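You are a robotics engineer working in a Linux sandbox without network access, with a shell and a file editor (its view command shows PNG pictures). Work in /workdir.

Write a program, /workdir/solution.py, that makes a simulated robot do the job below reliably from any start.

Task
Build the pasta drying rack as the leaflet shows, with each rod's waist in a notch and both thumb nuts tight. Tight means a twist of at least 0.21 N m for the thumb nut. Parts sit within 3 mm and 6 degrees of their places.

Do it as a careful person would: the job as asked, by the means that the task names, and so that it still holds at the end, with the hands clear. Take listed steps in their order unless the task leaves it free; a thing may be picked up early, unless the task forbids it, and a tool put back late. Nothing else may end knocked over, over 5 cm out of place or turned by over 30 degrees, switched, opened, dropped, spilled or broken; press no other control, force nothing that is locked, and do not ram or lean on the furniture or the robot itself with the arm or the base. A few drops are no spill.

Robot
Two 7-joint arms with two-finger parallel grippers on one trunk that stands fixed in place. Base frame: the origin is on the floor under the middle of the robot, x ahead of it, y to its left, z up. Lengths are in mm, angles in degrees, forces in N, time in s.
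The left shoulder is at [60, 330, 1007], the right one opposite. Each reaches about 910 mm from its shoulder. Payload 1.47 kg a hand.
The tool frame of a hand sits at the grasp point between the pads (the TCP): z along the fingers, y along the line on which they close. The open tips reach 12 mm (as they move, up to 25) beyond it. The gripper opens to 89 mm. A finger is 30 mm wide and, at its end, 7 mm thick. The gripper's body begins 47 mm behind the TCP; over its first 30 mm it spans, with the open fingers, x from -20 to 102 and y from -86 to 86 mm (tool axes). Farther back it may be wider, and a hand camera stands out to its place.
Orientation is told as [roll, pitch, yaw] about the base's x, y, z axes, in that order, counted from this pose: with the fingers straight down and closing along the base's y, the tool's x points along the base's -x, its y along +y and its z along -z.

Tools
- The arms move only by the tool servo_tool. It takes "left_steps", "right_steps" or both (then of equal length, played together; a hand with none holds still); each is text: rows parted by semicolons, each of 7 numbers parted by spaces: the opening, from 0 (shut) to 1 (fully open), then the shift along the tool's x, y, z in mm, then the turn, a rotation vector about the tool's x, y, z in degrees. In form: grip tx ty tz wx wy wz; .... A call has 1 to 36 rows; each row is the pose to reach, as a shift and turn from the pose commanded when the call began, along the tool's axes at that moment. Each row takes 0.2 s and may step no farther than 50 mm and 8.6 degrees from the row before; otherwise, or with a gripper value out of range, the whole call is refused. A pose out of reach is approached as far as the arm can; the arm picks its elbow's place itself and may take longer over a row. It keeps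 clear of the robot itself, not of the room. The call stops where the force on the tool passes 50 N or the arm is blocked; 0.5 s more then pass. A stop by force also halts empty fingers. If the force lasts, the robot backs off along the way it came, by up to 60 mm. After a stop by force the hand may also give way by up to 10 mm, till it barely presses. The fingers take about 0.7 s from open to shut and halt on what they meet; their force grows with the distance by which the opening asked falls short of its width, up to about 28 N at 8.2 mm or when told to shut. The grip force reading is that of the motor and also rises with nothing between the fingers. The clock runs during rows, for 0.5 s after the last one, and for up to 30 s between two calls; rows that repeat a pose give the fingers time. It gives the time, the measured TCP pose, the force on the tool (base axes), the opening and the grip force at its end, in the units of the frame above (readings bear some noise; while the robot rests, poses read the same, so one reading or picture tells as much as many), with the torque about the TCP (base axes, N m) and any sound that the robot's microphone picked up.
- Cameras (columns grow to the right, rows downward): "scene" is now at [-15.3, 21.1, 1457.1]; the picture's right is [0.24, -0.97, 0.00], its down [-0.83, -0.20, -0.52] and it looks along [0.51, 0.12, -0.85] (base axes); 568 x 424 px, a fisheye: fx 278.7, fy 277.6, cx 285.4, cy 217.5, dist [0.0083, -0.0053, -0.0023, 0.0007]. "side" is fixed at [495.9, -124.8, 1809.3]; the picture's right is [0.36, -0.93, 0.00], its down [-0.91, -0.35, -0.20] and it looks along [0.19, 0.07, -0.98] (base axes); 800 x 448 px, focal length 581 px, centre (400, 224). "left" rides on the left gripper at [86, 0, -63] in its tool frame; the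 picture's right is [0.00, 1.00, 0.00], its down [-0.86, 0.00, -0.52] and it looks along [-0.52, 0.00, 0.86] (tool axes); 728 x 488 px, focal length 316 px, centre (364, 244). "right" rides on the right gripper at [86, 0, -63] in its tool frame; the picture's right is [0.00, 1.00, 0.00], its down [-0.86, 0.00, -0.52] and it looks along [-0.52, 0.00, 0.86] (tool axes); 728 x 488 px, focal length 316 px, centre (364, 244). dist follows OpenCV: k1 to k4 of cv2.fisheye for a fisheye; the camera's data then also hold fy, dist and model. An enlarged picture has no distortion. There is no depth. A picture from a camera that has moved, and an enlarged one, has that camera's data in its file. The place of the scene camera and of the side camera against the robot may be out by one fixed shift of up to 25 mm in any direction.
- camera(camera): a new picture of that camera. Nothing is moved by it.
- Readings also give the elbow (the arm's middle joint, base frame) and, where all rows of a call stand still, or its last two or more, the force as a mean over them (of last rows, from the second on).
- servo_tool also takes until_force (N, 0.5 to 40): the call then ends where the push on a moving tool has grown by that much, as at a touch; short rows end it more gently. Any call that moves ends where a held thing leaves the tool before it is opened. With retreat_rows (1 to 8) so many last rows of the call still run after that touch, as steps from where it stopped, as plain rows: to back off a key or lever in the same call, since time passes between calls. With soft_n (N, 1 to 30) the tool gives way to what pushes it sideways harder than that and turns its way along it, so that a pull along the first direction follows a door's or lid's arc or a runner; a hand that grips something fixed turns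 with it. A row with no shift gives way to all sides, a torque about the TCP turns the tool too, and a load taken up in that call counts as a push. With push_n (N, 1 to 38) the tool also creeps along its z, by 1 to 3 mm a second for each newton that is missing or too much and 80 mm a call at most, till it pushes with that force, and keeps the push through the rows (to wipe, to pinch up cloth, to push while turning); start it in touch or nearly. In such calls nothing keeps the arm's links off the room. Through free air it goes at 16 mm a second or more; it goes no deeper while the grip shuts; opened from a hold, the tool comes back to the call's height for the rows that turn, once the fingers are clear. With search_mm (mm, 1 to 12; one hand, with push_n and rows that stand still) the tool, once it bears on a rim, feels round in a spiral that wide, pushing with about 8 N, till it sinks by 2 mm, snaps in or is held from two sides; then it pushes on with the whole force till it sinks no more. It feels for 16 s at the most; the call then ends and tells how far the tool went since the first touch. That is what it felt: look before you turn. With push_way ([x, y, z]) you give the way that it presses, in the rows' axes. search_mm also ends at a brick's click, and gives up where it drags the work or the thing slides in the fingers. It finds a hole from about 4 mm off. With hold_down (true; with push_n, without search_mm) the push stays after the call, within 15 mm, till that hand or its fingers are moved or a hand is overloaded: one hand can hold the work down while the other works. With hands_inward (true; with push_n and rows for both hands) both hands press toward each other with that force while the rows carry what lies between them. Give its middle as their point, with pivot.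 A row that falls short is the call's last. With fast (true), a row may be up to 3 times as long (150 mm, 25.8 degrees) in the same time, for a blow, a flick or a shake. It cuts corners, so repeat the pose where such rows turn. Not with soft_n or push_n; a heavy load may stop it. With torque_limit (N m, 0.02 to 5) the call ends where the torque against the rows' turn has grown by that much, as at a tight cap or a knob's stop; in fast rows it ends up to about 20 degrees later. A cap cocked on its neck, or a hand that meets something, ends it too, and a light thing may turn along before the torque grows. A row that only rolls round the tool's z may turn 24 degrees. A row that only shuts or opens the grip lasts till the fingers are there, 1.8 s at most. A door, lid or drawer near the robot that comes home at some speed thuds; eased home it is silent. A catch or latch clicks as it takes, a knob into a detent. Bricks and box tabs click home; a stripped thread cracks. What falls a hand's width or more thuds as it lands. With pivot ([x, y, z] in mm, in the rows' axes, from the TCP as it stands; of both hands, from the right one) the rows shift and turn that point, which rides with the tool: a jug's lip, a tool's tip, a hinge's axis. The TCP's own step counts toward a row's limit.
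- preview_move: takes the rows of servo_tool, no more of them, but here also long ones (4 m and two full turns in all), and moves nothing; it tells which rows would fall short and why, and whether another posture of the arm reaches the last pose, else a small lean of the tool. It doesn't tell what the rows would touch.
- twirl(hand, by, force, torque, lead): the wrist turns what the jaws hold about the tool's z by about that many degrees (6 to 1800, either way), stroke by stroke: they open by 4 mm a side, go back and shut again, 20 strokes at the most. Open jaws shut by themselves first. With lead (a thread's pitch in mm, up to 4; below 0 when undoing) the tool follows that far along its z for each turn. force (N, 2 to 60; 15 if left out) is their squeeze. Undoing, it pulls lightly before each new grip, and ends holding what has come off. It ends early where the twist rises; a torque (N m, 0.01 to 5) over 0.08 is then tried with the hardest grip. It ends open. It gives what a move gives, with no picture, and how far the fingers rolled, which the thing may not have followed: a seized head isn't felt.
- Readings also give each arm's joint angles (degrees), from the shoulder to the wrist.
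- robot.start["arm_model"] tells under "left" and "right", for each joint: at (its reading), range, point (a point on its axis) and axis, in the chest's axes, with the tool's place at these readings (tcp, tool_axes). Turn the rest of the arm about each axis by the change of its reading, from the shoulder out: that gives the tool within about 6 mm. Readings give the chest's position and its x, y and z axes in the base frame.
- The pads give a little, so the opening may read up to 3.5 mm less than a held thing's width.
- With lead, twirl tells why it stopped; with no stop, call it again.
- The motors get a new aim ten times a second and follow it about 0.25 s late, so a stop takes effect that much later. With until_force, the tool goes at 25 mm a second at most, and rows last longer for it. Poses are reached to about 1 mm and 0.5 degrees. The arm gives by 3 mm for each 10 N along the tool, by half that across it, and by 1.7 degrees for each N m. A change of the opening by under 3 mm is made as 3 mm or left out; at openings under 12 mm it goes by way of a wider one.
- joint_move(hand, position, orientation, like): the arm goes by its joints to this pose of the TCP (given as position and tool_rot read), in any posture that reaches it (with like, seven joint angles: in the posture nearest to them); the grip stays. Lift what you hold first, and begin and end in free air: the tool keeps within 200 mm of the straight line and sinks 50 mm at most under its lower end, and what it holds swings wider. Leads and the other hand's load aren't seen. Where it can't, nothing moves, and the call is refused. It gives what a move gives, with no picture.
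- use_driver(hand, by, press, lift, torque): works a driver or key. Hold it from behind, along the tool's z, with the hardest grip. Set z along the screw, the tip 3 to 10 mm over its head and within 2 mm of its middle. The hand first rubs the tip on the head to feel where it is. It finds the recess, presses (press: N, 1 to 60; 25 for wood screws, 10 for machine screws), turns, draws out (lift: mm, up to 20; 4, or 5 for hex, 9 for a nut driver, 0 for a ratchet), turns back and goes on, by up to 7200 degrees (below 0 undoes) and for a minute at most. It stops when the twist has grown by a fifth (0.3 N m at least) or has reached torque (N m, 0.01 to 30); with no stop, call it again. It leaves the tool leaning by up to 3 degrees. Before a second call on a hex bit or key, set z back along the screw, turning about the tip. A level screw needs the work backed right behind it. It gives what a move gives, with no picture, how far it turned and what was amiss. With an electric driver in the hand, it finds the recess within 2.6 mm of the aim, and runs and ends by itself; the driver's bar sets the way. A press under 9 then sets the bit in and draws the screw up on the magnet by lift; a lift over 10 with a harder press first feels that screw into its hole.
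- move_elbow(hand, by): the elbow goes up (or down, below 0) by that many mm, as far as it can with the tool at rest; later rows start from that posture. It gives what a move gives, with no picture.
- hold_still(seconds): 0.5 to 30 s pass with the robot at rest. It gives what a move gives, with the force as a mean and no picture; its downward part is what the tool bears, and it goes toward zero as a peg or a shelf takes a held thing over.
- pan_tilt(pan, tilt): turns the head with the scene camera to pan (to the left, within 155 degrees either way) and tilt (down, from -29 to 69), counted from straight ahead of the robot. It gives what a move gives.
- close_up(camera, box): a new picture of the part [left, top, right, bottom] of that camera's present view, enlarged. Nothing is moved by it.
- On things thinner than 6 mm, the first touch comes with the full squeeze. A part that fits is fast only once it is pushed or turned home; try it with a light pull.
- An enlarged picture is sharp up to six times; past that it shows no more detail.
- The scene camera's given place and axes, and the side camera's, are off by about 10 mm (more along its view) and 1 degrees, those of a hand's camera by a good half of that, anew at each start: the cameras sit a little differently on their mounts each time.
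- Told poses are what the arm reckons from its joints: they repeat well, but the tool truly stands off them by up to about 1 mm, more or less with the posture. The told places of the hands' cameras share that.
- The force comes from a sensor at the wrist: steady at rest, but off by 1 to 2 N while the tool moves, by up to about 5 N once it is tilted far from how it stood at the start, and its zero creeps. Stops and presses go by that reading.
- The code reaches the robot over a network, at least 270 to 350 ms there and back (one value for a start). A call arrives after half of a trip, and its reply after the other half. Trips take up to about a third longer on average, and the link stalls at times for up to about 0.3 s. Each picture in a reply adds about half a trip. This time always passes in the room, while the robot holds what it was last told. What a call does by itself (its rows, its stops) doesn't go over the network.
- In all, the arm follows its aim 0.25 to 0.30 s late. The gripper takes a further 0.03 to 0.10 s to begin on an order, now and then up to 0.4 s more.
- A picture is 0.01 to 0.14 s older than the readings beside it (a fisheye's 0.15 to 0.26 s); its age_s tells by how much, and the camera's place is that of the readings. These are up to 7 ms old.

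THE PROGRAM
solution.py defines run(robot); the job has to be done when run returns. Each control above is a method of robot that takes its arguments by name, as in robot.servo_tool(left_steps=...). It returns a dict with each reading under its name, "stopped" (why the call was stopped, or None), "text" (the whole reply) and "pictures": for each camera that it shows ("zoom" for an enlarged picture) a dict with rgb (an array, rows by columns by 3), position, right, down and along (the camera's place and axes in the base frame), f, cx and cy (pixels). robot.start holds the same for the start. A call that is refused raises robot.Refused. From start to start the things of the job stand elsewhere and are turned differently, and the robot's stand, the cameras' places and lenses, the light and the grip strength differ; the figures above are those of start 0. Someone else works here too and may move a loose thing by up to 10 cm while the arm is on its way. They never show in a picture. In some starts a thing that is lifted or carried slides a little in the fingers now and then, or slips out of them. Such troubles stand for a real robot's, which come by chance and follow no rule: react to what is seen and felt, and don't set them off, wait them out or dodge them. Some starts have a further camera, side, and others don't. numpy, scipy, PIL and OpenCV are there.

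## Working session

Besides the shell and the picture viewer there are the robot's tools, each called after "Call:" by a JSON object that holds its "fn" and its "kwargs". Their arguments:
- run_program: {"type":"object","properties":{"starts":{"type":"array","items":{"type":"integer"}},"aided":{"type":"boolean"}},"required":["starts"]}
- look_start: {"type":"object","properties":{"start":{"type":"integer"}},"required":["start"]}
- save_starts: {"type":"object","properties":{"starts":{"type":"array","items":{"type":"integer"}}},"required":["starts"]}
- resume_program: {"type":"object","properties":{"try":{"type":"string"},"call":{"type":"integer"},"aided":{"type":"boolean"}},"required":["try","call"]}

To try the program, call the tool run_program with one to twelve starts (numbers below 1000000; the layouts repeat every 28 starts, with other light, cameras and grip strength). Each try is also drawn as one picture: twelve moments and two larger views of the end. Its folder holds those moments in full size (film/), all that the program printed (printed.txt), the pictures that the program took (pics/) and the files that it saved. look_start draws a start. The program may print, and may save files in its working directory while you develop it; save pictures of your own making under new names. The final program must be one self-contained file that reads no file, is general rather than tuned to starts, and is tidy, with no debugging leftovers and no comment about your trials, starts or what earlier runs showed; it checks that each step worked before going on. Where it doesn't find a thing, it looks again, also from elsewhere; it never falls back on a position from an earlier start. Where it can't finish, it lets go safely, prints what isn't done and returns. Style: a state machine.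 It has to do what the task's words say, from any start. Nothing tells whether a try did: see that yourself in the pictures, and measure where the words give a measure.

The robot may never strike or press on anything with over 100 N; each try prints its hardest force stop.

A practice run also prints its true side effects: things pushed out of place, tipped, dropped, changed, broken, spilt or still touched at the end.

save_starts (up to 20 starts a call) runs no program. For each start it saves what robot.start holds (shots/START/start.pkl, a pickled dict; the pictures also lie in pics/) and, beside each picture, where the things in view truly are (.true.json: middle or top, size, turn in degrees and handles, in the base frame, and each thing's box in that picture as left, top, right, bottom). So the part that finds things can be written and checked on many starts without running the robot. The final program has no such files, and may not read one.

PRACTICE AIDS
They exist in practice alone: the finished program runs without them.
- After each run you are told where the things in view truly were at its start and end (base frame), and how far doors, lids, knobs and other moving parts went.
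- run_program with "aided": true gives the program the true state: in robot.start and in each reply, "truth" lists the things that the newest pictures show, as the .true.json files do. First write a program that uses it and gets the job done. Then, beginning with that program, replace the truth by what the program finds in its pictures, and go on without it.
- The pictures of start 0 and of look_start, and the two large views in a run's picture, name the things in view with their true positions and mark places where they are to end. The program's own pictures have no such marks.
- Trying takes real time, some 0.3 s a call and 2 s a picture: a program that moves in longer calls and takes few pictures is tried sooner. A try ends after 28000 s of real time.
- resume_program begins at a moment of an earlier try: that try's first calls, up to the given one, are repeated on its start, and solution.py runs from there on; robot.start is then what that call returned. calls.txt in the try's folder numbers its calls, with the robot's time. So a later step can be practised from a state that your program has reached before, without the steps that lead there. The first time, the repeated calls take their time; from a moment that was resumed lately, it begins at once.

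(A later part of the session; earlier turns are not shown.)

```bash
cd /workdir && cat src/e_arm.py
```

```text
# ================================================================ the arms

UPPER_ARM, FOREARM, FOREARM_KINK, WRIST_LENGTH, WRIST_OFFSET = 297.7, 351.1, 12.7, 246.8, 76.0
POINTING_DOWN = np.diag([1.0, -1.0, -1.0, 1.0])     # with the camera toward +x
TOLD_ZERO = np.diag([-1.0, 1.0, -1.0, 1.0])         # the pose from which the robot counts roll, pitch and yaw
SAFE_FROM = 570.0              # how far ahead a load is well over the table
TRAVEL_GAPS = (32.0, 14.0)     # the room that a path leaves: the first if it can


def aimed(position, heading=0.0, lean=0.0, toward=None):
    """A tool pose with the camera on the side of a heading, leaning out of the vertical toward a bearing."""
    toward = heading if toward is None else toward
    return shift(position) @ turn(axis(turn(Z, toward), 1), -lean) @ turn(Z, heading) @ POINTING_DOWN


def backed(pose, distance):
    return pose @ shift(np.multiply.outer(distance, -Z))


def raised(pose, height):
    return shift(np.multiply.outer(height, Z)) @ pose


def links(starts, ends, sides, half):
    along = unit(ends - starts)
    poses = shift((starts + ends) / 2)
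    poses[:, :3, :3] = np.stack([along, sides, np.cross(along, sides)], 2)
    return Boxes(poses, np.outer(length(ends - starts) / 2, X) + half)


class Posture:
    """How an arm with its elbow up stands for each of some tool poses."""

    def __init__(self, shoulder, poses):
        tool = axis(poses, 2)
        self.wrist = self.flange = place(poses) - WRIST_LENGTH * tool
        for _ in range(4):
            self.stretch = length(self.wrist - shoulder)
            out = unit(self.wrist - shoulder)
            ahead = np.minimum((UPPER_ARM ** 2 - FOREARM ** 2 + self.stretch ** 2) / (2 * self.stretch), UPPER_ARM)
            rise = np.sqrt(np.maximum(UPPER_ARM ** 2 - ahead ** 2, 0))
            self.elbow = shoulder + ahead[:, None] * out + rise[:, None] * across(Z, out)
            line = unit(self.wrist - self.elbow)
            back = np.cross(line, unit(np.cross(Z, out)))
            self.forearm = unit(line - np.tan(np.radians(FOREARM_KINK)) * back)
            side = across(self.forearm, tool)
            self.wrist = self.flange - WRIST_OFFSET * side
        self.hinge = unit(np.cross(self.forearm, tool)) * np.sign(shoulder[1])
        self.twist = angle_between(across(tool, self.forearm), -back)
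        self.bend = angle_between(tool, self.forearm)
        self.roll = -np.degrees(np.arctan2(dot(side, axis(poses, 1)), dot(side, axis(poses, 0))))

    def strain(self, limit):
        """How near each pose is to what the arm cannot do: nothing for an easy one, infinite beyond it."""
        shares = np.array([(self.stretch - 590) / 52, (400 - self.stretch) / 130, (30 - self.bend) / 22,
                           (self.twist - 70) / 55, (np.abs(self.roll) - 90) / 65])
        return np.where(shares.max(0) > limit, np.inf, np.sum(np.maximum(shares, 0) ** 2, 0))

    def boxes(self):
        """The link behind the flange, the forearm, and the housing on the outer side of the wrist's hinge."""
        housing = self.wrist + 50 * self.hinge
        return [links(self.wrist, self.flange, self.hinge, 50),
                links(self.wrist - 340 * self.forearm, self.wrist, self.hinge, (0, 45, 45)),
                links(housing - 90 * self.forearm, housing, self.hinge, (38, 26, 40))]


class Link:
    """The robot, and its latest readings."""

    def __init__(self, robot):
        self.robot, self.readings = robot, robot.start

    def call(self, control, **arguments):
        try:
            reply = getattr(self.robot, control)(**arguments)
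        except self.robot.Refused as refusal:
            raise Setback(f"the robot refused {control}: {refusal}") from refusal
        if "left_position" in reply:
            self.readings = reply
        return reply


class Arm:
    def __init__(self, link, world, side):
        self.link, self.world, self.side = link, world, side
        self.sign = 1 if side == "left" else -1
        self.shoulder = np.array(link.readings["chest position"]) + (60, 330 * self.sign, 0)
        self.mirror = np.resize((-self.sign, 1), 7)     # makes both arms count their joints alike
        self.other = None
        self.mount, self.white = CAMERA_MOUNT, None
        self.opening = FULL_OPENING     # as asked of the gripper
        self.held = self.hold = None    # the thing in the fingers, and its pose in the tool frame
        self.held_width = 0.0
        self.aim = self.taken_at = self.pose()      # the pose last commanded, and the one of the last grip

    def reading(self, name):
        return self.link.readings[f"{self.side}_{name}"]

    def pose(self):
        pose = shift(self.reading("position"))
        pose[:3, :3] = Rotation.from_euler("xyz", self.reading("tool_rot"), degrees=True).as_matrix()
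        return pose @ TOLD_ZERO

    def joints(self):
        return self.mirror * self.reading("joint angles")

    # ---- reach and room

    def strain(self, poses, limit=1.0):
        return Posture(self.shoulder, np.reshape(poses, (-1, 4, 4))).strain(limit).reshape(np.shape(poses)[:-2])

    def pieces(self, poses, opening):
        """The boxes of the arm at these poses, each with a margin for how roughly it is known."""
        hand = finger_boxes(opening) + (body_boxes(opening) + CAMERA_BOX).grown(3)
        return [hand.at(poses)] + [boxes.grown(8) for boxes in Posture(self.shoulder, poses).boxes()]

    def clearance(self, poses, obstacles, opening=None, load=None):
        """The gap that the arm, with a load given as boxes in the tool frame, leaves at each pose."""
        poses = np.reshape(poses, (-1, 4, 4))
        pieces = self.pieces(poses, self.reading("gripper_width") if opening is None else opening)
        pieces += [load.at(poses)] if load else []
        return np.min([piece.gaps(obstacles).reshape(len(poses), -1).min(1) for piece in pieces], 0)

    def load(self):
        return self.held.shape.boxes.at(self.hold) if self.held else None

    def overhang(self, poses):
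        """How far the load is, at each pose, from being safely over the table."""
        return np.maximum(SAFE_FROM - place(poses @ self.hold)[:, 0], 0) if self.held else np.zeros(len(poses))

    def surroundings(self):
        other = self.other.pieces(self.other.pose()[None], FULL_OPENING)
        return sum(other, self.world.obstacles(self.held))

    # ---- paths

    def key(self, pose, roll=None):
        """A pose as position, tilt and heading, such that a straight line between two keys never overwinds
        the wrist."""
        tool = axis(pose, 2)
        tilt = unit(np.cross(-Z, tool)) * angle_between(-Z, tool)
        heading = bearing(axis(spin(-tilt) @ pose, 0))
        roll = Posture(self.shoulder, pose[None]).roll[0] if roll is None else roll
        return np.r_[place(pose), tilt[:2], wrap(heading + roll) - roll]

    @staticmethod
    def sweep(keys, step, angle):
        """The poses along straight lines between keys."""
        line = [keys[:1]]
        for start, end in zip(keys[:-1], keys[1:]):
            change = end - start
            count = max(length(change[:3]) / step, (length(change[3:5]) + abs(change[5])) / angle, 1e-9)
            line.append(np.linspace(start, end, int(np.ceil(count)) + 1)[1:])
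        line = np.vstack(line)
        return shift(line[:, :3]) @ spin(line[:, 3:] * (1, 1, 0)) @ turn(Z, line[:, 5]) @ POINTING_DOWN

    def detours(self, start, goal):
        """Ways from one key to another, the shortest first: straight, over things, and round their near side."""
        ways = [[start, goal]]
        for height, nearest, drawn_in in product((0, 860, 930, 1000, 1060, 1120), (2000, 520, 400, 330), (0, 1)):
            first, second = start.copy(), goal.copy()
            for via in (first, second):
                via[0], via[2] = min(via[0], nearest), max(via[2], height)
            ways += [[start, first, second, goal], [start, first, goal], [start, second, goal]] * (1 - drawn_in)
            if drawn_in and nearest < 2000:
                above = [np.r_[end[:2], via[2], end[3:]] for end, via in ((start, first), (goal, second))]
                ways += [[start, above[0], first, second, goal], [start, first, second, above[1], goal]]
        dice = np.random.default_rng(0)
        for _ in range(150):
            vias = np.linspace(start, goal, 4)[1:3] + dice.normal(size=(2, 6)) * (110, 110, 110, 20, 20, 20)
            ways.append([start, *(vias + (-60, 0, 70, 0, 0, 0)), goal])
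        return sorted(map(np.array, ways), key=self.toil)

    def toil(self, keys):
        overhang = np.maximum(SAFE_FROM - keys[:, 0], 0).sum() if self.held else 0
        return length(np.diff(keys, axis=0)).sum() + 30 * len(keys) + 2 * overhang

    def lanes(self, start, goal):
        """Ways that take a load up beside the rack, and then in low along its top, where a fall does least harm."""
        if not self.held or goal[2] < max(start[2] + 100, TABLE_TOP + RACK_HEIGHT):
            return []
        base, load = self.world.base.pose, self.load().at(self.sweep(goal[None], 1, 1))
        out = axis(base, 0) * np.sign(dot(start[:3] - place(base), axis(base, 0)))
        clear = BEAM.half[0] - dot(load.corners() - place(base), out).min()
        return [np.array([start, *(goal + np.pad([rise * Z + (clear + room) * out, rise * Z], ((0, 0), (0, 3)))), goal])
                for rise, room in product((8, 16, 24, 32, 44), (40, 75, 110))]

    def routes(self, goal):
        """Paths from here to a pose on which the arm and its load keep clear of everything known."""
        keys = self.key(self.pose(), self.joints()[6]), self.key(goal)
        return chain(islice(self.free_paths(self.lanes(*keys), goal, TRAVEL_GAPS[-1:]), 1),
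                     self.free_paths(self.detours(*keys), goal, TRAVEL_GAPS))

    def free_paths(self, ways, goal, gaps):
        obstacles = self.surroundings()
        ends = self.clearance([self.pose(), goal], obstacles, load=self.load())
        for gap, keys in product(gaps, ways):
            poses = self.sweep(keys, 20, 4)
            posture = Posture(self.shoulder, poses)
            gone = np.arange(len(poses))
            awkward = (posture.stretch > 644) | (posture.stretch < 260) | (posture.bend < 6) | (posture.twist > 135)
            needed = np.minimum(gap, np.minimum(ends[0] - 1 + gap / 8 * gone, ends[1] - 1 + gap / 8 * gone[::-1]))
            if not awkward[3:].any() and (self.clearance(poses, obstacles, load=self.load()) >= needed).all():
                yield self.sweep(keys, 40, 7)[1:]

    # ---- moving

    def move(self, control, **arguments):
        """Calls a control after which the arm aims at where it is."""
        reply = self.link.call(control, hand=self.side, **arguments)
        self.aim = self.pose()
        return reply

    def rows(self, poses):
        steps = inverse(self.aim) @ poses
        turns = rotation_vector(steps)
        for before, after in zip(turns[:-1], turns[1:]):    # a turn runs on beyond half a circle
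            if length(after - before) > 180:
                after -= 360 * unit(after)
        return "; ".join(" ".join(f"{value:.3f}" for value in (self.opening / FULL_OPENING, *move, *turning))
                         for move, turning in zip(place(steps), turns))

    def play(self, poses, **options):
        """Plays poses as rows in one call. Raises a setback if the load is lost or the arm runs into something."""
        reply = self.link.call("servo_tool", **{f"{self.side}_steps": self.rows(np.array(poses))}, **options)
        # The arm comes to rest within a millimetre of its aim, or else gives way to a load, or else has a new aim.
        if self.is_at(poses[-1], 2.0, 1.2) and not reply["stopped"]:
            self.aim = between(poses[-1], self.pose(), 0.3)
        else:
            loaded = length(np.array(self.reading("force"))) > 3
            self.aim = poses[-1] if loaded and not reply["stopped"] and not options else self.pose()
        if self.held:
            self.held.pose = self.pose() @ self.hold
            if self.reading("gripper_width") < self.held_width - 4 or "held thing" in (reply["stopped"] or ""):
                lost, self.held = self.held, None
                raise Setback(f"the {lost.shape.name} slipped out of the fingers")
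        if reply["stopped"] and not options:
            raise Setback(f"the {self.side} arm was stopped: {reply['stopped']}")
        return reply

    def follow(self, poses):
        """Plays a path of any length, and lets the arm come to rest at its end."""
        poses = np.concatenate([poses, poses[-1:]])
        while len(poses):
            turned = length(rotation_vector(inverse(self.aim) @ poses[:36]))
            count = max(1, int(np.sum(np.maximum.accumulate(turned) < 100)))
            self.play(poses[:count])
            poses = poses[count:]
            if len(poses) and not self.is_at(poses[0], 48, 8.4):
                raise Setback(f"the {self.side} arm fell short of its path")

    def is_at(self, pose, distance, angle):
        return is_near(self.pose(), pose, distance, angle)

    def line(self, goal, step):
        """The poses on the straight way from here to a pose nearby."""
        change = inverse(self.aim) @ goal
        count = int(np.ceil(max(length(place(change)) / step, length(rotation_vector(change)) / 6, 1)))
        return between(self.aim, goal, np.arange(1, count + 1)[:, None] / count)

    def go(self, goal, step=25):
        self.follow(self.line(goal, step))

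    def line_up(self, goal, points, way):
        """Goes to a pose, and tries again till some points of the tool are well in line for a move along a way."""
        for slack in (0.4, 0.5, 0.6, 0.7, 0.8, 1.0, 2.0):
            self.go(goal)
            misses = carry(self.pose(), points) - carry(goal, points)
            if length(np.cross(misses, way)).max() < slack:
                return
        raise Setback(f"the {self.side} arm does not reach its aim")

    def feel(self, goal, way, force):
        """Goes along a way as far as a pose, unless the tool touches something first. Tells how far short it ended."""
        distance = dot(place(goal) - place(self.aim), way)
        self.play(self.line(shift(distance * way) @ self.aim, max(4, distance / 35)), until_force=force)
        return float(dot(place(goal) - place(self.pose()), way))

    def height_over(self, pose):
        return float(self.pose()[2, 3] - pose[2, 3])

    def search(self, force):
        """Bears down, and feels round for the hole that the load has missed."""
        self.play([self.aim] * 5, push_n=force, push_way=(-Z @ self.aim[:3, :3]).tolist(), search_mm=4)

    def withdraw(self):
        """Backs away along the fingers, as far as is easy."""
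        poses = backed(self.aim, np.array([70.0, 50.0, 38.0]))
        easy = np.isfinite(self.strain(poses)) & (self.clearance(poses, self.surroundings()) > 4)
        self.go(poses[easy][0] if easy.any() else backed(self.aim, 28), 12)

    def back_off(self):
        """Gets clear of whatever the hand or its load is near."""
        if self.clearance(self.pose(), self.surroundings(), load=self.load())[0] > 25:
            return
        if self.held:
            self.go(raised(self.aim, 45), 8)
        else:
            self.set_opening(max(self.opening, self.reading("gripper_width") + 6))
            self.withdraw()

    def let_go(self):
        """Lowers what the hand holds onto the roomiest spot, as it lay before, and opens the fingers there."""
        if not self.held:
            return
        spots = np.array(list(product((600, 660), self.sign * np.arange(100, 650, 50), [0])))
        poses = shift(spots + (TABLE_TOP + 160) * Z - place(self.taken_at)) @ self.taken_at
        room = np.minimum(self.clearance(raised(poses, -90), self.surroundings(), load=self.load()), 30)
        with suppress(Setback):
            self.travel(poses[np.argmax(room + self.world.room_at(spots) / 4 - self.strain(poses))])
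        self.feel(shift(TABLE_TOP * Z), -Z, 4)
        self.set_opening(self.held_width + 20)
        self.withdraw()

    def reaches(self, poses):
        sparse = np.concatenate([poses[:-1:len(poses) // 34 + 1], poses[-1:]])
        reply = self.link.call("preview_move", **{f"{self.side}_steps": self.rows(sparse)})
        return "every row is in reach" in reply["text"]

    def travel(self, goal):
        self.other.park()
        if not self.is_at(goal, 1.2, 0.7):
            self.raise_elbow()
            self.go_round(goal)

    def raise_elbow(self):
        """Over many moves the elbow drifts aside, while paths are planned for an elbow that is up."""
        drift = Posture(self.shoulder, self.pose()[None]).elbow[0] - self.reading("elbow")
        if length(drift) > 60:
            with suppress(Setback):
                self.move("move_elbow", by=float(abs(drift[2]) + 20))

    def try_path(self, goal):
        """Goes to a pose if a free path to it is in reach, and tells whether one was."""
        poses = next(filter(self.reaches, islice(self.routes(goal), 4)), None)
        if poses is not None:
            self.follow(poses)
            if not self.is_at(goal, 8, 3):
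                raise Setback(f"the {self.side} arm fell short of its aim")
        return poses is not None

    def go_round(self, goal):
        """Goes to a pose by a free path, by way of a fresh posture if the present one does not lead there."""
        if not self.try_path(goal):
            self.unwind()
            if not self.try_path(goal):
                raise Setback(f"the {self.side} arm finds no way")

    def homes(self):
        """Poses to wait in, in front of the table and well to the arm's own side."""
        return [aimed((x, self.sign * y, z), self.sign * 20, 15) for x, y, z in
                ((420, 540, 1060), (400, 460, 1100), (450, 600, 1100))]

    def is_parked(self):
        return any(self.is_at(home, 30, 15) for home in self.homes())

    def is_natural(self):
        joints = self.joints()
        return abs(joints[4]) < 75 and joints[5] > 0 and abs(joints[2]) < 45

    def park(self):
        if not self.is_parked():
            self.go_round(self.homes()[0])
        if not self.is_natural():
            self.unwind()

    def unwind(self):
        """Takes the natural posture, by the joints. They swing wide, so first the arm has to leave the table."""
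        here = self.pose()
        exits = [self.homes()[0], *(shift(spot - place(here)) @ here for spot in
                                    (place(self.homes()[0]), (400, here[1, 3], 1100), (400, self.sign * 250, 1100)))]
        if self.world.base and (here[0, 3] > 470 or here[2, 3] < 1050) and not any(map(self.try_path, exits)):
            raise Setback(f"the {self.side} arm finds no way off the table")
        for home in self.homes():
            angles = Rotation.from_matrix((home @ TOLD_ZERO)[:3, :3]).as_euler("xyz", degrees=True)
            like = self.mirror * (bearing(place(home) - self.shoulder), -10, 0, 135, 0, 25, 0)
            try:
                self.move("joint_move", position=place(home).tolist(), orientation=angles.tolist(), like=like.tolist())
            except Setback:
                continue
            if self.is_parked():
                return
        raise Setback(f"the {self.side} arm cannot take its natural posture")

    # ---- the fingers

    def set_opening(self, opening):
        self.held, self.opening = None, min(opening, FULL_OPENING)
        if abs(self.reading("gripper_width") - self.opening) > 1.5:
            self.play([self.aim] * 2)

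    def close_on(self, thing, width, grasp):
        """Shuts the fingers, and checks by their opening that they hold the thing."""
        self.set_opening(0.0)
        self.held_width = self.reading("gripper_width")
        if abs(self.held_width - width) > 3.5:
            raise Setback(f"the fingers did not close on the {thing.shape.name} as they should")
        # The pads centre and square the thing between them, and leave the rest of its pose as it was.
        off = inverse(self.pose()) @ thing.pose @ grasp
        self.hold = shift(place(off) * (1, 0, 1)) @ spin(rotation_vector(off) * Y) @ inverse(grasp)
        self.held, self.taken_at = thing, self.pose()

    def twirl(self, degrees, torque, lead):
        """Turns what is between the fingers, and ends with them open. Tells how far, and if the torque was reached."""
        reply = self.move("twirl", by=degrees, force=15, torque=torque, lead=lead)
        self.held, self.opening = None, self.reading("gripper_width")
        return abs(reply["fingers rolled"]), "rose to the torque" in (reply["stopped"] or "")

    def check_hold(self, view):
        """Takes from a view how the load sits in the fingers, in which it may have slid or swung."""
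        shape, tool, others = self.held.shape, self.pose(), self.world.others(self.held)
        pose, pads = tool @ self.hold, tool @ shift((fingertip(self.held_width) - 6) * Z)
        if shape is NUT:
            up = axis(pose if abs(self.hold[1, 2]) < 0.7 else tool, 2)
            pads = frame(np.cross(axis(tool, 1), up), up, place(pose))
        # The swing of a round part hardly shows, and so counts only where it is plain.
        freedom, doubt, swings = {NUT: ((2, .3, .5, .1, .3, .1), 0.1, (0, -12, 12, -25, 25)),
                                  ROD: ((5, .4, .5, .3, .2, .3), 0.15, (0, -8, 8))}.get(
                                      shape, ((5, .4, 1, .3, 3, .3), 0.05, (0, -8, 8)))
        trials = []
        for slide, swing in product((0, -5, 5, -10, 10), swings):
            trial = Thing(shape, nudge(pads, (slide, 0, 0, 0, swing, 0)) @ pose)
            trial.pose = fit([view], [trial], freedom, others, 4, pads) @ trial.pose
            trials.append((agreement(view, trial, others) - 0.05 * bool(slide) - doubt * bool(swing), trial))
        best = max(trials, key=lambda trial: trial[0])[1]
        if likeness([view], best, others) < SURE * 0.7:
            raise Setback(f"the {shape.name} does not show in the fingers as it should")
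        # A nut is better known from where it lay than from such a view, unless it has plainly moved.
        if not (shape is NUT and is_near(best.pose, pose, 1.5, 3)):
            self.held.pose, self.hold = best.pose, inverse(tool) @ best.pose

    # ---- the camera

    def picture(self):
        self.link.call("hold_still", seconds=0.5)
        return self.link.call("camera", camera=self.side)["pictures"][self.side]

    def view(self, picture, pose, opening):
        return View(picture, pose @ self.mount, self.white, (finger_boxes(opening) + body_boxes(opening)).at(pose))

    def look(self):
        return self.view(self.picture(), self.pose(), self.reading("gripper_width"))

    def scan(self, spots):
        """Views straight down from some spots. The first scan also tells the camera's white and its true mount."""
        self.other.park()
        shots = []
        for x, y, heading in spots:
            turned = aimed((0, 0, 0), heading, 31)
            poses = shift(np.array([(x, y, z) for z in (1100, 1160, 1220)]) - place(turned @ self.mount)) @ turned
            free = np.isfinite(self.strain(poses)) & (self.clearance(poses, self.surroundings(), FULL_OPENING) > 25)
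            if free.any():
                self.travel(poses[free][0])
                self.set_opening(FULL_OPENING)
                shots.append((self.picture(), self.pose()))
        if self.white is None and shots:
            pictures = [picture for picture, _ in shots]
            self.mount, self.white = camera_mount(pictures, table_colour(pictures)), table_colour(pictures)
        return [self.view(picture, pose, FULL_OPENING) for picture, pose in shots]

    def viewpoints(self, points, distance, count, like=None, ignoring=()):
        """Tool poses from which the camera sees some points, from above and from different sides."""
        like = self.pose() if like is None else like
        middle = points.mean(0)
        outward = bearing(middle - self.shoulder)
        turns = np.array([like] + [aimed((0, 0, 0), outward + heading, lean, outward)
                                   for heading, lean in product((0, -45, 45, -90, 90), (15, 31, 45))])
        turns[:, :3, 3] = 0
        rays = unit(np.array(list(product((0, -0.25, 0.25, -0.5, 0.5), (-0.5, -0.25, 0, 0.15), [1]))))
        ranges = distance * np.array([1, 1.3, 1.7, 2.2])
        turned, ray, far = np.array(list(product(*map(range, (len(turns), len(rays), len(ranges)))))).T
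        cameras = turns[turned] @ self.mount
        sights = np.einsum("nij,nj->ni", cameras[:, :3, :3], rays[ray])
        poses = shift(middle - ranges[far, None] * sights - place(cameras)) @ turns[turned]
        costs = (0.5 * self.strain(poses) + 0.5 * far + (turned > 0) * 0.5 + angle_between(sights, -Z) / 40
                 + length(rotation_vector(inverse(like) @ turns))[turned] / 150 + self.overhang(poses) / 25)
        obstacles, hiding, chosen = self.surroundings(), self.world.others(self.held, *ignoring).grown(-1), []
        own = finger_boxes(self.reading("gripper_width")) + body_boxes(FULL_OPENING) + (self.load() or Boxes())
        for _ in range(400):
            i = int(np.argmin(costs))
            if len(chosen) == count or not np.isfinite(costs[i]):
                break
            costs[i], camera = np.inf, poses[i] @ self.mount
            local = carry(inverse(camera), points)
            seen = (np.abs(local[:, :2]) < local[:, 2:] * (1.05, 0.68)).all(1)
            seen &= ~(own.at(poses[i]) + hiding).hide(place(camera), points)
            if seen.mean() > 0.7 and self.clearance(poses[i], obstacles, load=self.load())[0] > 20:
                chosen.append(poses[i])
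                costs[angle_between(sights, sights[i]) < 24] = np.inf
        return chosen

    def look_at(self, points, distance, count, like=None, ignoring=()):
        """Views of some points. In each, what the hand holds counts as being in the way."""
        self.other.park()
        views = []
        for pose in self.viewpoints(points, distance, count, like, ignoring):
            self.travel(pose)
            views.append(self.look())
            if self.held:
                views[-1].in_the_way += self.held.boxes().grown(2)
        if not views:
            raise Setback(f"the {self.side} arm finds no place to look from")
        return views
```

```bash
cd /workdir && cat src/f_plan.py
```

```text
# ================================================================ planning

HOVER, NEAR = 75.0, 30.0    # how far back along the tool a hand looks at a part before it takes it
LIFT = 30.0
HOOK_DEPTH, HOOK_GAP = 10.0, 1.5    # how far below and behind a rim the fingers go to draw the base by it
HOOK_LAG = 8.0                      # how far the base stays behind the fingers, as the arm gives
STRIDE = 40.0                       # how far one end of the base may be drawn ahead of the other

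Pull = namedtuple("Pull", "arm opening start tools end")


def bar_grasp(width, lean, along, over):
    """The tool's pose on a long part, with the lowest corner of its fingertips so far beyond the part's axis."""
    rise = FINGER_HALF * abs(np.sin(np.radians(lean))) - over
    return aimed((along, 0, rise), 0, lean) @ shift(-fingertip(width) * Z)


def nut_grasp(lean, aside, depth, skew=0):
    """The tool's pose on a nut whose middle lies so far aside on the pads and so deep between them."""
    return aimed((0, 0, 0), 0, lean) @ turn(X, skew) @ shift((-aside, 0, depth - fingertip(27)))


class Handling:
    """How a kind of part is gripped and put in.

    Each grasp comes with a cost. The fitting ones keep the part's joint in the camera's view; the rough ones
    only serve to lay it down anew. The widths are those between the pads along its y and its z axis.
    The part is lowered into its seat from entry above it until it bears so hard. Its joints lie so far along it.
    """

    def __init__(self, widths, opening, release, entry, force, joints, fitting, rough):
        self.widths, self.opening, self.release, self.entry, self.force = widths, opening, release, entry, force
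        self.joints = np.outer(joints, X)
        self.grasps, self.costs = map(np.array, zip(*fitting, *rough))
        self.fitting = np.arange(len(self.grasps)) < len(fitting)


def rough_grasps(width, over, alongs, ends=(0,)):
    return [(turn(Z, end) @ bar_grasp(width, lean, along, over), 0.3 + abs(lean) / 150 + abs(along) / 150)
            for end, lean, along in product(ends, (-25, 0, 20, 35, 50), alongs)]


def rough_nut_grasps():
    pads = ((0, 4), (0, 7), (-7, 4), (7, 4), (-12, 3), (12, 3), (-10, 7), (10, 7))
    square = [(nut_grasp(lean, aside, depth), 0.3 + abs(aside) / 40 + (7 - depth) / 30)
              for lean, (aside, depth) in product(range(-165, 181, 15), pads)]
    skewed = [(nut_grasp(up + lean, aside, depth, skew), 1.0 + abs(skew) / 30 + abs(aside) / 40)
              for (up, depth), lean, aside, skew in product(((0, 1), (180, -2)), (-20, 0, 20), (-7, 0, 7),
                                                            (-20, -12, 12, 20))]
    by_faces = [(shift(-2 * Z) @ nut_grasp(0, aside, depth, skew), 0.6 + abs(aside) / 20 + (8 - depth) / 20)
                for skew, (aside, depth) in product((-90, 90), ((0, 8), (-6, 7), (6, 7), (-9, 5), (9, 5)))]
    return square + skewed + by_faces


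HANDLING = {
    POST: Handling((22, 22), 38, 44, 34, 6, [-POST.half[0]],
                   [(bar_grasp(22, lean, along + 0.7 * lean, over), abs(lean) / 40 + along / 100 + (11 - over) / 20)
                    for lean, along, over in product((-20, -10, 0, 10), (24, 40), (11, 8))],
                   rough_grasps(22, 7, (-50, 0, 50), (0, 180))),
    BEAM: Handling((30, 20), 44, 46, 50, 5, [-STUD_OFFSET, STUD_OFFSET],
                   [(bar_grasp(30, lean, along - lean, over), abs(lean - 10) / 50 + (7 - over) / 20 + 1 - along / 36)
                    for lean, along, over in product((0, 10, 20, 30), (36, 18, 0), (7, 4))],
                   rough_grasps(30, 5, (-60, 0, 60))),
    ROD: Handling((11.5, 11.5), 23, 18.5, 22, 2.5, [0],
                  [(bar_grasp(11.5, lean, along, over), abs(lean - 20) / 50 + abs(along + 45) / 60 + (8 - over) / 15)
                   for lean, along, over in product((10, 20, 30), (-55, -45, -36), (8, 6, 4))],
                  rough_grasps(11.5, 4, (-95, -45, 45, 95))),
    RAIL: Handling((26, 12), 40, 42, 30, 5, [-STUD_OFFSET, STUD_OFFSET],
                   [(bar_grasp(26, lean, along - lean, 3), abs(lean - 10) / 50 + 1 - along / 36)
                    for lean, along in product((0, 10, 20, 30), (36, 18, 0))],
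                   rough_grasps(26, 3, (-60, 0, 60))),
    NUT: Handling((27, 16), 39, 39, 12, 3, [0], [(nut_grasp(0, 0, 5.8), 0)], rough_nut_grasps()),
}


def lies_ready(thing):
    """A nut goes onto its stud only from lying flat, collar down."""
    return thing.shape is not NUT or thing.pose[2, 2] > 0.995


def ways_to_lie(thing):
    """For each way that a part may be laid on a spot: its pose there, and the poses from which it settles into it.

    A nut that is upside down is turned over by way of its rim.
    """
    shape, upright = thing.shape, thing.pose[2, 2]
    if shape is not NUT:
        ways = turn(Z, np.arange(0, 360 if shape is POST else 180, 30)) @ shift(shape.half[2] * Z)
        return [(way, [way]) for way in ways]
    yaws, flat, upside_down = turn(Z, np.arange(0, 360, 45)), shift(10 * Z), shift(6 * Z) @ turn(Y, 180)
    on_rim, nearly_on_rim = shift(14 * Z) @ turn(Y, 90), shift(14.8 * Z) @ turn(Y, 100)
    ways = [(flat, [flat, *(yaws @ shift(12.5 * Z) @ turn(Y, 25))] if upright < 0.95 else [flat])]
    ways += [(yaw @ on_rim, [yaw @ on_rim, yaw @ nearly_on_rim]) for yaw in yaws if upright < 0.5]
    return ways + [(upside_down, [upside_down])] * int(upright < -0.5)


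class Move:
    """A part for an arm to take by a grasp, and to bring to a slot or else to lay down at a pose."""

    def __init__(self, arm, thing, grasp, slot=None, pose=None):
        self.arm, self.thing, self.grasp, self.slot, self.pose = arm, thing, grasp, slot, pose
        self.handling = HANDLING[thing.shape]
        self.width = self.handling.widths[np.argmax(np.abs(grasp[1:3, 1]))]


class Planner:
    def __init__(self, world, arms):
        self.world, self.arms = world, arms
        self.failed = []    # the moves that went wrong since the rack last grew
        self.pulls = []     # the pulls on the base so far

    def start_of(self, slot):
        """Where a slot's part is when the hand has put it in."""
        return raised(self.world.seat(slot), NUT_RUN if slot.shape is NUT else 0.0)

    # ---- grasps

    def holds_at(self, arm, thing, pose, grasps, seating=False, slack=0.0):
        """For each grasp, the cost and the tool pose of the best way to hold a part that is at a pose."""
        handling, obstacles = HANDLING[thing.shape], self.world.obstacles(thing)
        opening, lift = (handling.release, handling.entry) if seating else (handling.opening, LIFT)
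        tools = pose @ thing.shape.symmetries @ grasps[:, None]
        costs = np.where(tools[..., 2, 2] < (0.3 if seating else -0.3), 0.0, np.inf)
        for back, up, gap in ((0, 0, 0.5), (NEAR if seating else HOVER, 0, 4), (NEAR / 2, 0, 0.5), (0, lift, 0.5)):
            probes, live = raised(backed(tools, back), up), np.isfinite(costs)
            costs[live] += arm.strain(probes[live], 1 + slack / 25) / 3
            live = np.isfinite(costs)
            if live.any():
                room = arm.clearance(probes[live], obstacles, opening) - gap
                costs[live] += np.where(room < -slack, np.inf, 0.2 * ramp(room, 3, 0))
        if thing.shape is ROD:
            costs += np.abs(tools[..., 2, 1])
        if arm.held is thing:
            costs += angle_between(axis(tools, 0), axis(arm.pose(), 0)) / 500
        best = np.arange(len(grasps)), costs.argmin(1)
        return costs[best], tools[best]

    def tool_at(self, move, pose=None):
        """The tool's pose for a move: to take its part at a pose, or else to bring it to its end as it is held."""
        grasp, seating = inverse(move.arm.hold) if move.arm.held else move.grasp, False
        if pose is None:
            seating = move.slot is not None
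            pose = self.start_of(move.slot) if seating else move.pose
        costs, tools = self.holds_at(move.arm, move.thing, pose, grasp[None], seating, slack=2.0)
        if not np.isfinite(costs[0]):
            raise Setback(f"the hand has no room or reach for the {move.thing.shape.name}")
        return tools[0]

    def access(self, thing, pose, wanted, seating=False):
        """The costs of holding a part at a pose, by arm and grasp, for the wanted ones of them."""
        costs, grasps = np.full(wanted.shape, np.inf), HANDLING[thing.shape].grasps
        for row, arm, chosen in zip(costs, self.arms, wanted):
            if chosen.any():
                row[chosen] = self.holds_at(arm, thing, pose, grasps[chosen], seating)[0]
        return costs

    def pickup(self, thing, wanted):
        """The costs of taking a part from where it lies. An arm that is already at work comes cheaper."""
        above = thing.shape.boxes.grown(-2).at(raised(thing.pose, np.array([8.0, 20.0])))
        buried = above.gap(boxes_of(other for other in self.world.loose if other is not thing)) < 0
        waiting = np.array([[0.3 * arm.is_parked()] for arm in self.arms])
        return self.access(thing, thing.pose, wanted & (not buried)) + waiting

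    # ---- places to lay a part down

    def spots(self, thing):
        """Free, level places for a part, well apart: each as the ways in which the part can lie there."""
        world = self.world
        points = np.array(list(product(np.arange(560, 800, 20.0), np.arange(-700, 450, 20.0), [0])))
        points = points[world.room_at(points) > 30]
        points[:, 2] = world.ground(points)
        crowd = boxes_of(other for other in world.loose if other is not thing) + world.rack_zone()
        room = Boxes(shift(points), np.ones_like(points)).gaps(crowd.grown(25))
        worth = room + np.minimum(world.room_at(points), 70) / 2 - np.abs(points[:, 0] - 640) / 8
        points = list(points[np.argsort(-worth)][np.sort(-worth) < 0])
        taken, spots = [], []
        for point in points:
            if len(taken) < 12 and all(length(point - other) > 85 for other in taken):
                ways = [(shift(point) @ rest, shift(point) @ np.array(starts)) for rest, starts in ways_to_lie(thing)]
                ways = [way for way in ways if self.can_lie(thing.shape, way[0], crowd)]
                taken += [point] * bool(ways)
                spots += ways
        for rail, x in product(world.built(RAIL), (-72, 72)):       # where one hand can leave a nut for the other
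            rest = shift(carry(rail.pose, x * X) + (RAIL.half[2] + 10) * Z)
            spots.append((rest, rest[None]))
        return spots

    def can_lie(self, shape, pose, crowd):
        world, boxes = self.world, shape.boxes.at(pose)
        outline = carry(pose, np.array(list(product(*(np.linspace(-h, h, int(h / 4) + 2) for h in shape.half + 6)))))
        ground = world.ground(outline)
        level = np.ptp(ground) < 1 and abs(ground[0] - boxes.corners()[..., 2].min()) < 1
        return level and world.room_at(outline).min() > 8 and boxes.gap(crowd) > 20

    # ---- moves

    def choose(self, thing, costs, slot=None, poses=None):
        """The cheapest move by arm and grasp, of which those that have just failed come dearer."""
        for move in self.failed:
            if move.thing.shape is thing.shape:
                same = np.abs(move.handling.grasps - move.grasp).sum((1, 2)) < 1e-6
                costs = costs + 0.4 * np.outer([arm is move.arm for arm in self.arms], same)
        arm, grasp = np.unravel_index(np.argmin(costs), costs.shape)
        if not np.isfinite(costs[arm, grasp]):
            return None
        pose = None if slot else poses[arm, grasp]
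        return Move(self.arms[arm], thing, HANDLING[thing.shape].grasps[grasp], slot, pose)

    def by_way_of(self, thing, spots, wanted):
        """The least costs, by arm and grasp, of laying a part down on a spot and going on from there."""
        best, poses = np.full(wanted.shape, np.inf), np.zeros(wanted.shape + (4, 4))
        handling = HANDLING[thing.shape]
        for onward, releases in spots:
            suitable = (handling.grasps[:, 2, 2] < -0.95) | (releases[0, 2, 3] < TABLE_TOP + 100)
            for index, release in enumerate(releases):
                costs = self.access(thing, release, wanted & suitable) + handling.costs + onward
                costs += 0.5 * bool(index) + length(place(release) - place(thing.pose)) / 600
                costs += 0.8 * ramp(self.world.room_at(place(release)), 100, 30)
                poses[costs < best] = release
                best = np.minimum(best, costs)
        return best, poses

    def restage(self, thing, to_go):
        """The first of some moves that lay a part down anew, till it can be held by a grasp in to_go.

        The search goes backward from that grasp, and in each round takes in the cheapest spots still left.
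        """
        everything = np.ones(to_go.shape, bool)
        here, spots = self.pickup(thing, everything), self.spots(thing)
        least, move = np.inf, None
        for further in range(6 if np.isfinite(here).any() else 0):
            onward = [(self.access(thing, rest, np.isfinite(to_go)) + to_go).min() for rest, _ in spots]
            cheapest = [i for i in np.argsort(onward)[:24] if np.isfinite(onward[i])]
            useful = [(onward[i] + 1, spots[i][1]) for i in cheapest]
            costs, poses = self.by_way_of(thing, useful, np.isfinite(here))
            if (here + costs).min() < least:
                least, move = (here + costs).min(), self.choose(thing, here + costs, poses=poses)
            if least < 4.5 + 1.5 * further or not useful:
                break
            to_go = np.minimum(to_go, self.by_way_of(thing, useful, everything)[0])
            spots = [spot for i, spot in enumerate(spots) if i not in cheapest]
        return move

    def fitting_costs(self, thing, slot=None):
        handling = HANDLING[thing.shape]
        wanted = np.tile(handling.fitting, (len(self.arms), 1))
        if slot is None:
            return np.where(wanted, handling.costs, np.inf)
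        return self.access(thing, self.start_of(slot), wanted, seating=True) + handling.costs

    def direct(self, thing, slot):
        to_go = self.fitting_costs(thing, slot)
        return self.choose(thing, self.pickup(thing, np.isfinite(to_go)) + to_go, slot)

    def fill(self, slots):
        """The next move toward filling the first of these slots, with the part farthest to the right if it can."""
        things = sorted((t for t in self.world.loose if t.shape is slots[0].shape), key=lambda t: t.pose[1, 3])
        things.sort(key=lies_ready, reverse=True)
        moves = chain((self.direct(thing, slots[0]) for thing in things if lies_ready(thing)),
                      (self.restage(thing, self.fitting_costs(thing, slots[0])) for thing in things))
        return next(filter(None, moves), None)

    def regrip(self, slot):
        """The move that takes hold again of a nut that is already on its stud."""
        move = self.choose(slot.thing, self.fitting_costs(slot.thing, slot), slot)
        if not move:
            raise Setback(f"no hand reaches the {slot}")
        return move

    def clear(self, zone):
        """The next move that takes a loose part out of a zone."""
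        things = [thing for thing in self.world.loose if thing.boxes().gap(zone) < 0]
        return next(filter(None, (self.restage(thing, self.fitting_costs(thing)) for thing in things)), None)

    def lay_down(self, arm):
        """A move that lays down what an arm holds, as it holds it."""
        thing, grasp = arm.held, inverse(arm.hold)
        poses = [releases[0] for _, releases in self.spots(thing)]
        costs = [self.holds_at(arm, thing, pose, grasp[None])[0][0] + length(place(pose) - place(thing.pose)) / 400
                 for pose in poses]
        if not np.isfinite(costs).any():
            return None
        return Move(arm, thing, grasp, pose=poses[int(np.argmin(costs))])

    def draw_out(self, slot):
        """For the topmost of some parts that no grasp suits: an arm, and the poses between which its shut fingers
        draw the part along itself, till its end stands out from its neighbour."""
        things = sorted((t for t in self.world.loose if t.shape is slot.shape is not NUT), key=lambda t: -t.pose[2, 3])
        best, stroke = -np.inf, None
        for thing, way, arm, lean, aside in product(things[:1], turn(Z, [0, 180]), self.arms, (10, 22, 34),
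                                                    (0, -3, 3, -6, 6)):
            pose = thing.pose @ way
            neighbour = min((place(inverse(pose) @ other.pose) for other in things[1:]), key=length, default=0 * X)
            alongs = thing.shape.half[0] + FINGER_HALF + np.linspace(12, 3 + np.clip(neighbour[0] - 33, -60, -20), 5)
            tools = pose @ shift(aside * Y) @ np.array([bar_grasp(0, lean, along, 3) for along in alongs])
            room = arm.clearance(tools, self.world.obstacles(thing), 0).min()
            worth = min(room, 4) - abs(aside) / 4 - arm.strain(raised(tools[[0, 0]], np.array([0, NEAR]))).max()
            if worth > best and room > -1 and self.world.room_at(carry(pose, -60 * X)) > 40:
                best, stroke = worth, (arm, tools[0], tools[-1])
        if not stroke:
            raise Setback(f"there is no part in view and in reach for the {slot}")
        return stroke

    # ---- drawing the base within reach

    def base_track(self):
        """The poses by which the base slides to its berth, keeping as clear of the boards as it can."""
        base, boards = self.world.base, boxes_of(self.world.boards)
        yaw, shares = bearing(axis(base.pose, 0)), np.linspace(0, 1, 21)
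        best, track = -np.inf, None
        for aside, turned, early in product(range(-50, 51, 5), range(-12, 13, 3), (shares, np.sqrt(shares))):
            way = np.outer(shares, (BERTH - HOOK_LAG - base.pose[0, 3]) * X) + np.outer(early, aside * Y)
            poses = shift(place(base.pose) + way) @ turn(Z, yaw + early * turned)
            gaps = BASE.boxes.at(poses).gaps(boards)
            worth = (np.minimum(gaps, 8).mean() + min(gaps.min(), 8)
                     - abs(aside) / 12 - abs(turned) / 5 - abs(yaw + turned - 90) / 4)
            if worth > best:
                best, track = worth, poses
        return track

    def stride(self, track):
        """The mortise that lags, and the poses of the base as that is drawn along a track and past the other."""
        base = self.world.base.pose
        offset = STUD_OFFSET if base[0, 0] > 0 else -STUD_OFFSET
        pivot, way = carry(base, -offset * X), place(track @ shift(offset * X))
        poses = [frame(offset * (spot - pivot), Z, spot) for spot in way if spot[0] > pivot[0] - STRIDE]
        return offset, poses @ shift(-offset * X)

    def hook(self, track, rim, room, opening, asides, press):
        """The best pull along a track with the backs of the fingers on a rim of the base that has so much room
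        behind it, if there is one. The load makes the fingers ride up, so they aim deeper by press as they pull."""
        rims = track @ frame(-Y, Z, (*rim, BASE.half[2]))
        obstacles, best, pull = self.world.obstacles(self.world.base), np.inf, None
        for arm, first, last, aside in product(self.arms, range(22, 47, 4), range(14, 47, 4), asides):
            leans = np.linspace(first, last, len(rims))
            depths = np.minimum(HOOK_DEPTH, (room - 2 * HOOK_GAP) * np.sin(np.radians(2 * leans)) / 2)
            sunk = depths / np.cos(np.radians(leans)) - fingertip(opening)
            tools = (rims @ shift(HOOK_GAP * X + arm.sign * aside * Y) @ turn(Y, -leans) @ POINTING_DOWN
                     @ shift(FINGER_HALF * X + np.outer(sunk, Z)))
            above = raised(tools[[0, 0, -1]], np.array([NEAR, HOVER, 2 * LIFT]))
            cost = max(arm.strain(tools, 0.8 if opening else 1.0).max(), arm.strain(above).max())
            cost += abs(first - last) / 100 + aside / 80 - depths.min() / 5
            cost += sum(is_near(tools[0], tried.start, 12, 3) for tried in self.pulls)
            if cost < best and arm.clearance(tools[:2], obstacles, opening).min() > 3:
                best, pull = cost, Pull(arm, opening, tools[0], backed(tools, -press), track[-1])
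        return pull

    def pull(self):
        """The next pull on the base: all the way by its far edge, or one stride by a mortise if that is too far."""
        track = self.base_track()
        offset, stride = self.stride(track)
        pull = (self.hook(track, (0, -BASE.half[1]), np.inf, FULL_OPENING, (0, 15, 30), 17.0)
                or self.hook(stride, (offset, MORTISE_HALF), 2 * MORTISE_HALF, 0.0, [0], 9.0))
        if not pull:
            raise Setback("no hand reaches the base")
        self.pulls.append(pull)
        return pull
```

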